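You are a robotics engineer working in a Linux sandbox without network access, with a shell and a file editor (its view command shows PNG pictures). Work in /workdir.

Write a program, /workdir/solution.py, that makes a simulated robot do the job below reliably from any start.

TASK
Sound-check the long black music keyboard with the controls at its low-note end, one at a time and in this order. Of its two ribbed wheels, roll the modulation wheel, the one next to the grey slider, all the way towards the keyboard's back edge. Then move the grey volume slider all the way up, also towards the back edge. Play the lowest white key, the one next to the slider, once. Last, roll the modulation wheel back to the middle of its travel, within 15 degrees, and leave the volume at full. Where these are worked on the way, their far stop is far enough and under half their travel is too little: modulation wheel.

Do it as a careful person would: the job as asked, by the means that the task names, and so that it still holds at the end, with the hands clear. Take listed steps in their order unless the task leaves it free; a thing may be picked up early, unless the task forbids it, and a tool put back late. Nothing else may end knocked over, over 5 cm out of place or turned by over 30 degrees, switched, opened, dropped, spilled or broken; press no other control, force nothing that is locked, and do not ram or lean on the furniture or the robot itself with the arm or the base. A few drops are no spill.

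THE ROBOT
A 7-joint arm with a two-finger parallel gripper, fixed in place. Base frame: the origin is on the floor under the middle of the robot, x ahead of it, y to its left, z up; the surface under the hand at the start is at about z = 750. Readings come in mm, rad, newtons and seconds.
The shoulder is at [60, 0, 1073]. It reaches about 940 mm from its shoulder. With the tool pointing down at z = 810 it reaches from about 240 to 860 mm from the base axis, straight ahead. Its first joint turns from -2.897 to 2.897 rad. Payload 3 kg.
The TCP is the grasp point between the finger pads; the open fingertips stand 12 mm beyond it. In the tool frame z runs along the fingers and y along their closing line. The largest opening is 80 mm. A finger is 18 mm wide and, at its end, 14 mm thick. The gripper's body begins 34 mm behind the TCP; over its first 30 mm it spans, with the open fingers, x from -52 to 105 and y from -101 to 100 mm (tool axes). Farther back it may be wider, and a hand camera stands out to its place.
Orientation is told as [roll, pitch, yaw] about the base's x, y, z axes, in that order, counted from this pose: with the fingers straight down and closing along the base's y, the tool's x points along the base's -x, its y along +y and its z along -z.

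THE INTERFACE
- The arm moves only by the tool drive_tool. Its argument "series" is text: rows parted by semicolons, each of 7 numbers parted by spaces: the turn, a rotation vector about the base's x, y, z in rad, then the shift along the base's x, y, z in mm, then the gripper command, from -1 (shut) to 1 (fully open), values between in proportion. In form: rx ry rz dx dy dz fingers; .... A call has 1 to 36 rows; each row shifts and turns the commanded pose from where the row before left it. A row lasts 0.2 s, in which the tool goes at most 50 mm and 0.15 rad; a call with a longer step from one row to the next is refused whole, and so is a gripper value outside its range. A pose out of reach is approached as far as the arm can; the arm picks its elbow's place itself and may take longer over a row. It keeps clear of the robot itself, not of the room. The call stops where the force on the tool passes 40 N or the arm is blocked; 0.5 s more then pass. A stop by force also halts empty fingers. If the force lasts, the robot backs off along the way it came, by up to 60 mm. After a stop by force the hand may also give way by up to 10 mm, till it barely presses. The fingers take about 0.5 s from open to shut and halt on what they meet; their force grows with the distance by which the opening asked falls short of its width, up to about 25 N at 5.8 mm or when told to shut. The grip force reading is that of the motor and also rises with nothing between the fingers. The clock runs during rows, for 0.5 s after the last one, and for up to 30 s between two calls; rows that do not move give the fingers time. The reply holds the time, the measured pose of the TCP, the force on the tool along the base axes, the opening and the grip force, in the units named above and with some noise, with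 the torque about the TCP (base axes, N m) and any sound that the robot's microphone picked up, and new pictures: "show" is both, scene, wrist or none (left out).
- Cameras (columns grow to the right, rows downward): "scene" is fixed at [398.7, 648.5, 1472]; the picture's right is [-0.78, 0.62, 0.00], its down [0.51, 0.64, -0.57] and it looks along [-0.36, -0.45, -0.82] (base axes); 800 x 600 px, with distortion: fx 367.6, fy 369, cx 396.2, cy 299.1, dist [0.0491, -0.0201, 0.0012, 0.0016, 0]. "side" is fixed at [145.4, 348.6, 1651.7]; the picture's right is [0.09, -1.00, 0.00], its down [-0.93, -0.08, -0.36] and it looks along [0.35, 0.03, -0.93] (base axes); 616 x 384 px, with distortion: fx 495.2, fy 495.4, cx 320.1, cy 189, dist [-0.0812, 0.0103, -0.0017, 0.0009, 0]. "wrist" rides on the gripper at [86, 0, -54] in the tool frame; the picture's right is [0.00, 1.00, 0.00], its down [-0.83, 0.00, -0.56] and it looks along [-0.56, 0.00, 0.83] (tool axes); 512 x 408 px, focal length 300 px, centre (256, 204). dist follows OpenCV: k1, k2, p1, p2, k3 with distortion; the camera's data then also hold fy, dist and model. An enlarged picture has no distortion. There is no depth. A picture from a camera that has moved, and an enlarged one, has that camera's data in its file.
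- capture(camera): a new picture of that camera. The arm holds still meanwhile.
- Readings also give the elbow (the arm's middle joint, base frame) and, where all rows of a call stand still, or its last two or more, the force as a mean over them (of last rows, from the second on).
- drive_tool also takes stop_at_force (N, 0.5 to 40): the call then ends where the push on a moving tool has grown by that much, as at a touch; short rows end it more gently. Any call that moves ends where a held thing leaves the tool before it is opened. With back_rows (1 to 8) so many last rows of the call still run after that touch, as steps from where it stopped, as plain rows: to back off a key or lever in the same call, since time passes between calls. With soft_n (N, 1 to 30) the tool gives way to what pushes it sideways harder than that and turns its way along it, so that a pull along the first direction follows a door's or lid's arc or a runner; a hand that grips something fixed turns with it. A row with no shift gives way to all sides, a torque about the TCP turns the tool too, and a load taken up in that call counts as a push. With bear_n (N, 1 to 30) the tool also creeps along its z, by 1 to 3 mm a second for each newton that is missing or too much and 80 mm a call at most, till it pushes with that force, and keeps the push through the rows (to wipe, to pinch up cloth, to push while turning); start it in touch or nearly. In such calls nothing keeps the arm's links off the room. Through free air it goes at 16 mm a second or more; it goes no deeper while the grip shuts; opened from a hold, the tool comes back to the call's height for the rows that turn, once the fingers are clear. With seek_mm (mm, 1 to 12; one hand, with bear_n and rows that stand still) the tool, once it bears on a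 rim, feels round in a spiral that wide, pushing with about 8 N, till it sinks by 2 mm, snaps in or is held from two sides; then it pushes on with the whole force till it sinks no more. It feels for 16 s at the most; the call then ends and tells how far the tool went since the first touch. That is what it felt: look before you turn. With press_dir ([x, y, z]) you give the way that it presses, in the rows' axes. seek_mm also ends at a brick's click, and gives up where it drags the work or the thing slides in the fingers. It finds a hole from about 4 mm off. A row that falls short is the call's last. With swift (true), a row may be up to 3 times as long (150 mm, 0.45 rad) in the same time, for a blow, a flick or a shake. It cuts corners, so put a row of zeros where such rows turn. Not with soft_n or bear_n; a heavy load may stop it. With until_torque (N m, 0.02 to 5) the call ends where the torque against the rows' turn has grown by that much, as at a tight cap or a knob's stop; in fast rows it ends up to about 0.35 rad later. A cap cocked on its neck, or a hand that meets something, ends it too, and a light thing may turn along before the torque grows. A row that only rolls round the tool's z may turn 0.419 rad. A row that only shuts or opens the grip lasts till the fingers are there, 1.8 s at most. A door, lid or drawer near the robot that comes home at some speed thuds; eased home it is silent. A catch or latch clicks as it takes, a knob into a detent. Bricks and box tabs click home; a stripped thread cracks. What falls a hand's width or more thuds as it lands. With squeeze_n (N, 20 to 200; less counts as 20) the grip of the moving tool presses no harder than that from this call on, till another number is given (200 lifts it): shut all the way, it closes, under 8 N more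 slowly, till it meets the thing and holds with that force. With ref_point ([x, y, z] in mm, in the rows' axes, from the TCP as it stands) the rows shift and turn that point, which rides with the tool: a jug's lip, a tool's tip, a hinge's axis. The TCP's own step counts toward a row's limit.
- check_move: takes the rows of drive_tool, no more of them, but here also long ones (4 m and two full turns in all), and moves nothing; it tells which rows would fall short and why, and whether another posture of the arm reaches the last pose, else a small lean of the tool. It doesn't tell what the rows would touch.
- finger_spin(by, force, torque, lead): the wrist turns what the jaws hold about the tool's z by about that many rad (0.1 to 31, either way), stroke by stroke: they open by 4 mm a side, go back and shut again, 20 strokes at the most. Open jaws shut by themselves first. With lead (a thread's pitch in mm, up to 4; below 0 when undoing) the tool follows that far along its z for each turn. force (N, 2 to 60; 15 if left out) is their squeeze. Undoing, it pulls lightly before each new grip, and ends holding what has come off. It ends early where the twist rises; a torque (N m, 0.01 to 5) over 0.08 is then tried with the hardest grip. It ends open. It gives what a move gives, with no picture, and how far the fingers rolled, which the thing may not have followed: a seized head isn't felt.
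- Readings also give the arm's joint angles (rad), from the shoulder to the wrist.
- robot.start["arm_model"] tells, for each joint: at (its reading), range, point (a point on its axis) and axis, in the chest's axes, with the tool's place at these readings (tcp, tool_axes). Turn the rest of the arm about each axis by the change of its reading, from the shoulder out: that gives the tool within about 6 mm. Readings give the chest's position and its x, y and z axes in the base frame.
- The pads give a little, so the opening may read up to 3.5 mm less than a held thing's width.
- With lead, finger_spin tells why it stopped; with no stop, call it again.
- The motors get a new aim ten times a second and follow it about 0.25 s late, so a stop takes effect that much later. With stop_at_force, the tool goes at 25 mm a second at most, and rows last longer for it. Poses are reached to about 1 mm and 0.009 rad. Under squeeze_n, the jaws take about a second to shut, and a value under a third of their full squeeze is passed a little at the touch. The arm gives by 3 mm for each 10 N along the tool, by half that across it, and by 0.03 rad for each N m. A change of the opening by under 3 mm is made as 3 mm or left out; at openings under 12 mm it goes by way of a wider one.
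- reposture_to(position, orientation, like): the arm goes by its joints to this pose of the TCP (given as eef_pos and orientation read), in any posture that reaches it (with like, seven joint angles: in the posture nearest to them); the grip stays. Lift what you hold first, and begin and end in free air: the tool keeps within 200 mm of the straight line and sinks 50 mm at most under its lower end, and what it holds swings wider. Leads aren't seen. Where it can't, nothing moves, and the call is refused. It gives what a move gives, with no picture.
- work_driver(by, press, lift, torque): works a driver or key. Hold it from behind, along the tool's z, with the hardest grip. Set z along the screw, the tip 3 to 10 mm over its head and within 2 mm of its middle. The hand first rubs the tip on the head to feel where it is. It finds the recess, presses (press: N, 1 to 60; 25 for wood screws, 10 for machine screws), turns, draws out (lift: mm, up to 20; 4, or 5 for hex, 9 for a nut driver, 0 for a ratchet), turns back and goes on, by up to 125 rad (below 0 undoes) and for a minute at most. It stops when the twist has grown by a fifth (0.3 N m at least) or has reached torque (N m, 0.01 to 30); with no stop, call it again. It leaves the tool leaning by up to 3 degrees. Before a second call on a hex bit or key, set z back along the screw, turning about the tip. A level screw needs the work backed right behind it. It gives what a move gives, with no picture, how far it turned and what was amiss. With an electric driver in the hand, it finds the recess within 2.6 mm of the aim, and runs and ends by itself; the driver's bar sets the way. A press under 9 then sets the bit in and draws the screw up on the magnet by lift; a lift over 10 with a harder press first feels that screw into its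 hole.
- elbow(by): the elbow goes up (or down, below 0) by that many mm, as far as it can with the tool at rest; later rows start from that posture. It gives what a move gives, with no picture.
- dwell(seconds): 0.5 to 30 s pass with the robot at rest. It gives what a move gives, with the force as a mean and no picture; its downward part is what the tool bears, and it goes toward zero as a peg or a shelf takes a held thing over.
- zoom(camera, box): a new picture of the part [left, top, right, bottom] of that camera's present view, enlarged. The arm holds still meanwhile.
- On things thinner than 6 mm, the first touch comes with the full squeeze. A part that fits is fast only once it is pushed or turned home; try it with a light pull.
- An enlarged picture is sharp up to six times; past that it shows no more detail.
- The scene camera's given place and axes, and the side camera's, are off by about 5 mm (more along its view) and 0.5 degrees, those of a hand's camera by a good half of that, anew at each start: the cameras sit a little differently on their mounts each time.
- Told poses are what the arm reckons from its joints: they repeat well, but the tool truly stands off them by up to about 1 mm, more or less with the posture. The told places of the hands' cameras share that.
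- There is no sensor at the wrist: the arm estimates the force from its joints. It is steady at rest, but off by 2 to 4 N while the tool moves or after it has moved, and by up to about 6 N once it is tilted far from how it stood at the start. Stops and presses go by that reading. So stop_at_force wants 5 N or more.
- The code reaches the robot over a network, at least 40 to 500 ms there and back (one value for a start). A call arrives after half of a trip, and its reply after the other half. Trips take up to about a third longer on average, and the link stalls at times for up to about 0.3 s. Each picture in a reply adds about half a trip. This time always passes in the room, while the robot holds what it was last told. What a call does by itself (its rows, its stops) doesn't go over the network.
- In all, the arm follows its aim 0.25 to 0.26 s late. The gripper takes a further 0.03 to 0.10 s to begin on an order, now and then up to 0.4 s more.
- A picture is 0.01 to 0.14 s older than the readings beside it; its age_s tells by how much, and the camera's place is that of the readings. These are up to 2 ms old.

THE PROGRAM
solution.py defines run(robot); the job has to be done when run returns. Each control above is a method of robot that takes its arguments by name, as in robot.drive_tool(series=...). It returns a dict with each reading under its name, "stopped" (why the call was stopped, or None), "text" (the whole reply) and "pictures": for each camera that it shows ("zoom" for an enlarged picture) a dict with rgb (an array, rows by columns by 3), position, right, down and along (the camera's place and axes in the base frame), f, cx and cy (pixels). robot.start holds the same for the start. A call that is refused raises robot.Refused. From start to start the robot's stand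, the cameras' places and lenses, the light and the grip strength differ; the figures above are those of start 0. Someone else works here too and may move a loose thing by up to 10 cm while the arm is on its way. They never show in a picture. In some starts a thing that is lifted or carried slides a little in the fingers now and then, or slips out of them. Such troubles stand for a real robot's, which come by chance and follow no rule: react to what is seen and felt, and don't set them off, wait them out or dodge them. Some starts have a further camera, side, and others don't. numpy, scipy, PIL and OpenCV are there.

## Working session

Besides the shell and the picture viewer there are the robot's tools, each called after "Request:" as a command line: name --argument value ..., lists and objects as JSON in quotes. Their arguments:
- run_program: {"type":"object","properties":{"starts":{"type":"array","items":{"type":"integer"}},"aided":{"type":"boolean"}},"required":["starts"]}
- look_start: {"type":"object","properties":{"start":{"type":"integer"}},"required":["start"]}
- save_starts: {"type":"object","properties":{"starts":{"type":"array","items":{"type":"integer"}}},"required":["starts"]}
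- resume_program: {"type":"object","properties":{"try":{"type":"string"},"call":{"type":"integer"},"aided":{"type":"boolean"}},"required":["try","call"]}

Start 0 reads:
t: 0.0
eef_pos: [5.1, 498.6, 1066.2]
orientation: [0.0, 0.002, 0.002]
force: [0.0, 0.0, 0.0]
ft_torque: [0.0, 0.0, 0.0]
grip_width: 80.0
finger_force: 0.0
joint angles: [0.956, -0.171, 0.698, 2.231, 0.129, 1.045, 1.581]
elbow: [21.9, 37.3, 1395.2]
chest position: [-0.0, 0.0, 1072.9]
chest axes: [[1.0, 0.0, 0.0], [0.0, 1.0, 0.0], [0.0, 0.0, 1.0]]
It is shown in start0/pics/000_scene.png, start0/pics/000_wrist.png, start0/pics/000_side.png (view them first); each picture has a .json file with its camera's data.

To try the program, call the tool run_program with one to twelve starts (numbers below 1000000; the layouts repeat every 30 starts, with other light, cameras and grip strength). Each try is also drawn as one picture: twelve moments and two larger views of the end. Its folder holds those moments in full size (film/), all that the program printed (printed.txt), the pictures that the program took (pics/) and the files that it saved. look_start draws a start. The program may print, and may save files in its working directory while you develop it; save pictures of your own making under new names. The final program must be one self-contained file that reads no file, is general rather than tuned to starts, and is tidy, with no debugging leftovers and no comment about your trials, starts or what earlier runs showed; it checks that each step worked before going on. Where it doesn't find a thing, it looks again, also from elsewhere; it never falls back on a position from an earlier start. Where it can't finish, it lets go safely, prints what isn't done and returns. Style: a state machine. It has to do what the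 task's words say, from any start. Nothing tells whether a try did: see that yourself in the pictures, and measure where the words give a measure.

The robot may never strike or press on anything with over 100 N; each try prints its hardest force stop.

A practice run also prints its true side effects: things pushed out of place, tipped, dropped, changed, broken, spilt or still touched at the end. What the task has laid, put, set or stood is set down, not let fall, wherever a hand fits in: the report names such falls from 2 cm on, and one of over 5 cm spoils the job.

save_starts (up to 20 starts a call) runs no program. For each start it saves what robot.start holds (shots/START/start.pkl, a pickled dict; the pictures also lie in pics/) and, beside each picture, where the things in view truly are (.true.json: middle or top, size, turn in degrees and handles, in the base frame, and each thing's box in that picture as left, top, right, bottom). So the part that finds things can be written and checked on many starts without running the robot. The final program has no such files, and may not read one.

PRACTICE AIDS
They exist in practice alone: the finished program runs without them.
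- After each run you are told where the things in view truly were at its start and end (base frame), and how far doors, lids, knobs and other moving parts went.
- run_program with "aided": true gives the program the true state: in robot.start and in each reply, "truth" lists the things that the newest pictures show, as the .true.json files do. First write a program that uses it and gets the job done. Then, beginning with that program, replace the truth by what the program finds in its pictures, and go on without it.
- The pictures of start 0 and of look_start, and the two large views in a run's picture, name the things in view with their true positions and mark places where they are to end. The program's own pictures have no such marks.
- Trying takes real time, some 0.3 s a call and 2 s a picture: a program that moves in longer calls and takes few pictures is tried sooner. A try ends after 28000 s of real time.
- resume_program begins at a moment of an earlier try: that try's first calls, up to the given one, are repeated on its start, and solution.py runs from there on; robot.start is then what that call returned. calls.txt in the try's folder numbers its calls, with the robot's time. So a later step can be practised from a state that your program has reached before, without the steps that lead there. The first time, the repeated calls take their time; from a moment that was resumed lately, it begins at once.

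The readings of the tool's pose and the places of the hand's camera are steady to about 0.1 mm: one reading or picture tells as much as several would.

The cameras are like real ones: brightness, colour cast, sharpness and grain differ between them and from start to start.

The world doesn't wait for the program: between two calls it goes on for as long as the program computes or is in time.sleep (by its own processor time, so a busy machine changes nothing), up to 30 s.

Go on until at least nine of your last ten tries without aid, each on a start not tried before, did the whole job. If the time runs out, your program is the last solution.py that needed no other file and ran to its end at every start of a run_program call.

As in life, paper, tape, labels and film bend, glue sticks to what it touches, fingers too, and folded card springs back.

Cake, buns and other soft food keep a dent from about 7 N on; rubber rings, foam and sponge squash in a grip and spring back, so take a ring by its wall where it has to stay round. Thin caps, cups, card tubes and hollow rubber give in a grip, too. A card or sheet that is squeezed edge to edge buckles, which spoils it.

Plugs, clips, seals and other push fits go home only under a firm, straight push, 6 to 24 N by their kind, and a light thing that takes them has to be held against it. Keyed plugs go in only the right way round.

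```bash
cd /workdir; ls -laR . | head -50; cat start0/pics/*.json; python3 -V; nproc; free -g
```

```text
.:
total 16
drwxr-xr-x  4 agent agent 4096 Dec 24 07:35 .
drwxr-xr-x 22 root  root  4096 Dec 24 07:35 ..
drwxr-xr-x  2 agent agent 4096 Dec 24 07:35 pics
drwxr-xr-x  3 agent agent 4096 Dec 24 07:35 start0

./pics:
total 8
drwxr-xr-x 2 agent agent 4096 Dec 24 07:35 .
drwxr-xr-x 4 agent agent 4096 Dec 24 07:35 ..

./start0:
total 12
drwxr-xr-x 3 agent agent 4096 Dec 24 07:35 .
drwxr-xr-x 4 agent agent 4096 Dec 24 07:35 ..
drwxr-xr-x 2 agent agent 4096 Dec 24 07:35 pics

./start0/pics:
total 1280
drwxr-xr-x 2 agent agent   4096 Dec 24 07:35 .
drwxr-xr-x 3 agent agent   4096 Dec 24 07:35 ..
-rw-r--r-- 1 agent agent    273 Jan  1  1970 000_scene.json
-rw-r--r-- 1 agent agent 614423 Jan  1  1970 000_scene.png
-rw-r--r-- 1 agent agent    274 Jan  1  1970 000_side.json
-rw-r--r-- 1 agent agent 344761 Jan  1  1970 000_side.png
-rw-r--r-- 1 agent agent    194 Jan  1  1970 000_wrist.json
-rw-r--r-- 1 agent agent 320870 Jan  1  1970 000_wrist.png
{"position": [398.7, 648.5, 1472.0], "right": [-0.7816, 0.6238, 0.0], "down": [0.512, 0.6415, -0.5713], "along": [-0.3564, -0.4465, -0.8207], "f": 367.6, "cx": 396.2, "cy": 299.1, "fy": 369.0, "dist": [0.0491, -0.0201, 0.0012, 0.0016, 0], "model": "radial", "age_s": 0.102}{"position": [145.4, 348.6, 1651.7], "right": [0.0869, -0.9962, 0.0], "down": [-0.931, -0.0812, -0.3558], "along": [0.3545, 0.0309, -0.9346], "f": 495.2, "cx": 320.1, "cy": 189.0, "fy": 495.4, "dist": [-0.0812, 0.0103, -0.0017, 0.0009, 0], "model": "radial", "age_s": 0.114}{"position": [-80.2, 498.5, 1120.2], "right": [-0.0025, 1.0, -0.0002], "down": [0.8271, 0.0022, 0.5621], "along": [0.5621, 0.0013, -0.8271], "f": 299.9, "cx": 256.0, "cy": 204.0, "age_s": 0.093}Python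 3.13.15
2
               total        used        free      shared  buff/cache   available
Mem:               3           0           3           0           0           3
Swap:              0           0           0
```

View /workdir/start0/pics/000_scene.png

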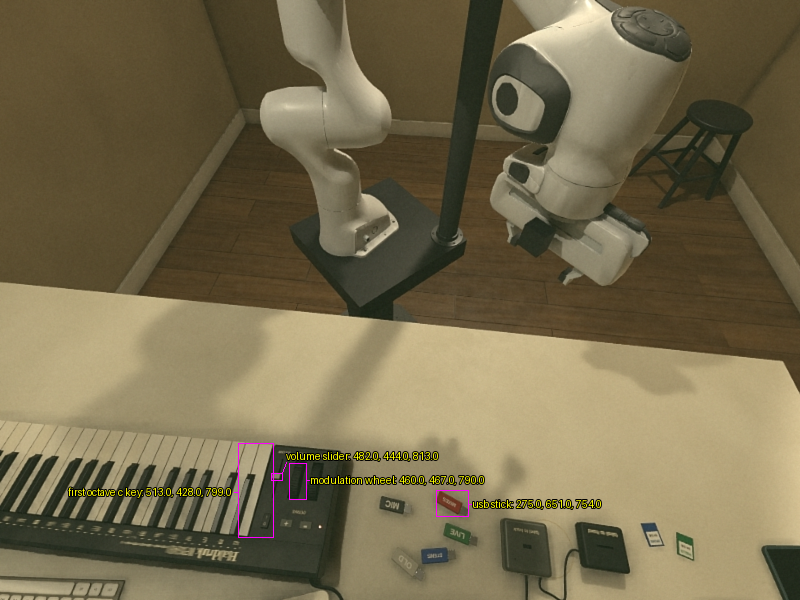

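View /workdir/start0/pics/000_wrist.png

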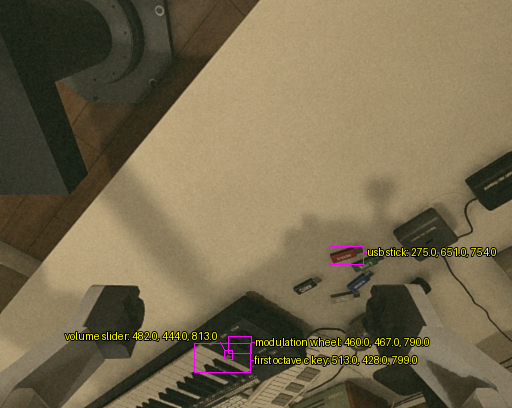

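View /workdir/start0/pics/000_side.png

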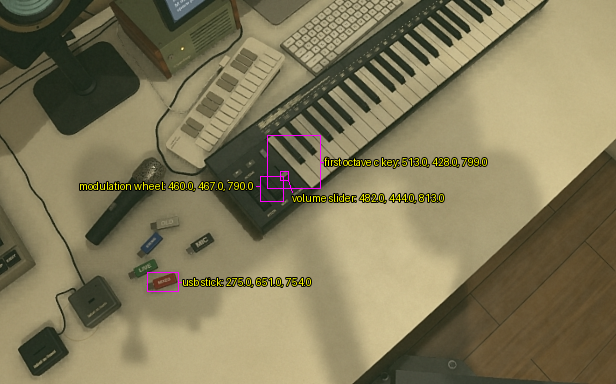

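Request:
save_starts --starts '[0,1,2,3,4,5,6,7,8,9,10,11,12,13,14,15,16,17,18,19]'

```text
shots/0: start.pkl, pics/000_scene.true.json, pics/000_wrist.true.json, pics/000_side.true.json
shots/1: start.pkl, pics/000_scene.true.json, pics/000_wrist.true.json, pics/000_side.true.json
shots/2: start.pkl, pics/000_scene.true.json, pics/000_wrist.true.json, pics/000_side.true.json
shots/3: start.pkl, pics/000_scene.true.json, pics/000_wrist.true.json, pics/000_side.true.json
shots/4: start.pkl, pics/000_scene.true.json, pics/000_wrist.true.json, pics/000_side.true.json
shots/5: start.pkl, pics/000_scene.true.json, pics/000_wrist.true.json, pics/000_side.true.json
shots/6: start.pkl, pics/000_scene.true.json, pics/000_wrist.true.json, pics/000_side.true.json
shots/7: start.pkl, pics/000_scene.true.json, pics/000_wrist.true.json, pics/000_side.true.json
shots/8: start.pkl, pics/000_scene.true.json, pics/000_wrist.true.json, pics/000_side.true.json
shots/9: start.pkl, pics/000_scene.true.json, pics/000_wrist.true.json, pics/000_side.true.json
shots/10: start.pkl, pics/000_scene.true.json, pics/000_wrist.true.json, pics/000_side.true.json
shots/11: start.pkl, pics/000_scene.true.json, pics/000_wrist.true.json, pics/000_side.true.json
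shots/12: start.pkl, pics/000_scene.true.json, pics/000_wrist.true.json, pics/000_side.true.json
shots/13: start.pkl, pics/000_scene.true.json, pics/000_wrist.true.json, pics/000_side.true.json
shots/14: start.pkl, pics/000_scene.true.json, pics/000_wrist.true.json, pics/000_side.true.json
shots/15: start.pkl, pics/000_scene.true.json, pics/000_wrist.true.json, pics/000_side.true.json
shots/16: start.pkl, pics/000_scene.true.json, pics/000_wrist.true.json, pics/000_side.true.json
shots/17: start.pkl, pics/000_scene.true.json, pics/000_wrist.true.json, pics/000_side.true.json
shots/18: start.pkl, pics/000_scene.true.json, pics/000_wrist.true.json, pics/000_side.true.json
shots/19: start.pkl, pics/000_scene.true.json, pics/000_wrist.true.json, pics/000_side.true.json
```

```bash
cd /workdir; ls -R shots/0 shots/1; cat shots/0/pics/000_scene.true.json; echo; cat shots/0/pics/000_side.true.json; echo; python3 -c "
import pickle
s=pickle.load(open('shots/0/start.pkl','rb'))
for k,v in s.items():
    if k=='pictures':
        for c,p in v.items(): print(c,{a:(b.shape if a=='rgb' else b) for a,b in p.items()})
    else: print(k,v)
"
```

```text
shots/0:
pics
start.pkl

shots/0/pics:
000_scene.json
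000_scene.png
000_scene.true.json
000_side.json
000_side.png
000_side.true.json
000_wrist.json
000_wrist.png
000_wrist.true.json

shots/1:
pics
start.pkl

shots/1/pics:
000_scene.json
000_scene.png
000_scene.true.json
000_side.json
000_side.png
000_side.true.json
000_wrist.json
000_wrist.png
000_wrist.true.json
{"time_s": 0.0, "things": [{"name": "modulation wheel", "centre": [460.0, 467.0, 790.0], "handles": [[447.0, 454.0, 812.0]], "moves": "turns", "axis": [-0.72, 0.69, 0.0], "pivot": [460.0, 467.0, 790.0], "now": -0.0, "shut_open": [0.0, 80.0], "box": [289, 463, 306, 499]}, {"name": "volume slider", "centre": [482.0, 444.0, 813.0], "handles": [[482.0, 444.0, 814.0]], "moves": "slides", "axis": [0.69, 0.72, 0.03], "now": 22.0, "shut_open": [0.0, 44.0], "box": [271, 473, 282, 480]}, {"name": "first octave c key", "centre": [513.0, 428.0, 799.0], "handles": [[489.0, 401.0, 805.0]], "moves": "turns", "axis": [0.72, -0.69, 0.0], "pivot": [582.0, 514.0, 799.0], "now": -0.0, "shut_open": [0.0, 3.0], "box": [238, 443, 273, 537]}, {"name": "usb stick", "centre": [275.0, 651.0, 754.0], "size": [19.0, 9.0, 54.0], "yaw": 25.0, "tilt": 90, "foot_top_z": [750.0, 759.0], "box": [436, 490, 468, 516]}]}
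{"time_s": 0.0, "things": [{"name": "modulation wheel", "centre": [460.0, 467.0, 790.0], "handles": [[447.0, 454.0, 812.0]], "moves": "turns", "axis": [-0.72, 0.69, 0.0], "pivot": [460.0, 467.0, 790.0], "now": -0.0, "shut_open": [0.0, 80.0], "box": [260, 176, 283, 201]}, {"name": "volume slider", "centre": [482.0, 444.0, 813.0], "handles": [[482.0, 444.0, 814.0]], "moves": "slides", "axis": [0.69, 0.72, 0.03], "now": 22.0, "shut_open": [0.0, 44.0], "box": [280, 171, 288, 180]}, {"name": "first octave c key", "centre": [513.0, 428.0, 799.0], "handles": [[489.0, 401.0, 805.0]], "moves": "turns", "axis": [0.72, -0.69, 0.0], "pivot": [582.0, 514.0, 799.0], "now": -0.0, "shut_open": [0.0, 3.0], "box": [267, 135, 320, 188]}, {"name": "usb stick", "centre": [275.0, 651.0, 754.0], "size": [19.0, 9.0, 54.0], "yaw": 25.0, "tilt": 90, "foot_top_z": [750.0, 759.0], "box": [147, 272, 178, 291]}]}
stopped None
text t: 0.0
eef_pos: [5.1, 498.6, 1066.2]
orientation: [0.0, 0.002, 0.002]
force: [0.0, 0.0, 0.0]
ft_torque: [0.0, 0.0, 0.0]
grip_width: 80.0
finger_force: 0.0
joint angles: [0.956, -0.171, 0.698, 2.231, 0.129, 1.045, 1.581]
elbow: [21.9, 37.3, 1395.2]
chest position: [-0.0, 0.0, 1072.9]
chest axes: [[1.0, 0.0, 0.0], [0.0, 1.0, 0.0], [0.0, 0.0, 1.0]]
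t 0.0
eef_pos [5.1, 498.6, 1066.2]
orientation [0.0, 0.002, 0.002]
force [0.0, 0.0, 0.0]
ft_torque [0.0, 0.0, 0.0]
grip_width 80.0
finger_force 0.0
joint angles [0.956, -0.171, 0.698, 2.231, 0.129, 1.045, 1.581]
elbow [21.9, 37.3, 1395.2]
chest position [-0.0, 0.0, 1072.9]
chest axes [[1.0, 0.0, 0.0], [0.0, 1.0, 0.0], [0.0, 0.0, 1.0]]
scene {'position': array([ 398.7,  648.5, 1472. ]), 'right': array([-0.7816,  0.6238,  0.    ]), 'down': array([ 0.512 ,  0.6415, -0.5713]), 'along': array([-0.3564, -0.4465, -0.8207]), 'f': 367.6, 'cx': 396.2, 'cy': 299.1, 'fy': 369.0, 'dist': array([ 0.0491, -0.0201,  0.0012,  0.0016,  0.    ]), 'model': 'radial', 'age_s': 0.102, 'rgb': (600, 800, 3)}
wrist {'position': array([ -80.2,  498.5, 1120.2]), 'right': array([-2.5e-03,  1.0e+00, -2.0e-04]), 'down': array([0.8271, 0.0022, 0.5621]), 'along': array([ 0.5621,  0.0013, -0.8271]), 'f': 299.9, 'cx': 256.0, 'cy': 204.0, 'age_s': 0.093, 'rgb': (408, 512, 3)}
side {'position': array([ 145.4,  348.6, 1651.7]), 'right': array([ 0.0869, -0.9962,  0.    ]), 'down': array([-0.931 , -0.0812, -0.3558]), 'along': array([ 0.3545,  0.0309, -0.9346]), 'f': 495.2, 'cx': 320.1, 'cy': 189.0, 'fy': 495.4, 'dist': array([-0.0812,  0.0103, -0.0017,  0.0009,  0.    ]), 'model': 'radial', 'age_s': 0.114, 'rgb': (384, 616, 3)}
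arm_model {'at': [0.95644, -0.17122, 0.69813, 2.2314, 0.12828, 1.04563, 1.5804], 'range': [[-2.86234, 2.86234], [-1.72788, 1.72788], [-2.86234, 2.86234], [0.10472, 3.03687], [-2.86234, 2.86234], [-0.57596, 3.12414], [-3.64774, 2.07694]], 'point': [[60.0, 0.0, 0.0], [60.0, 0.0, 0.0], [29.0, -44.0, 311.4], [21.5, 37.5, 322.1], [6.3, 410.5, 200.4], [6.3, 410.5, 200.4], [5.2, 498.5, 93.3]], 'axis': [[0.0, 0.0, 1.0], [-0.8171, 0.5764, 0.0], [-0.0982, -0.1393, 0.9854], [-0.9911, -0.0761, -0.1096], [-0.011, 0.8651, -0.5015], [-0.9999, -0.012, 0.0012], [-0.0012, -0.0002, -1.0]], 'slides': [False, False, False, False, False, False, False], 'tcp': [5.0, 498.5, -6.7], 'tool_axes': [[-1.0, -0.0024, 0.0012], [-0.0024, 1.0, -0.0002], [-0.0012, -0.0002, -1.0]]}
```

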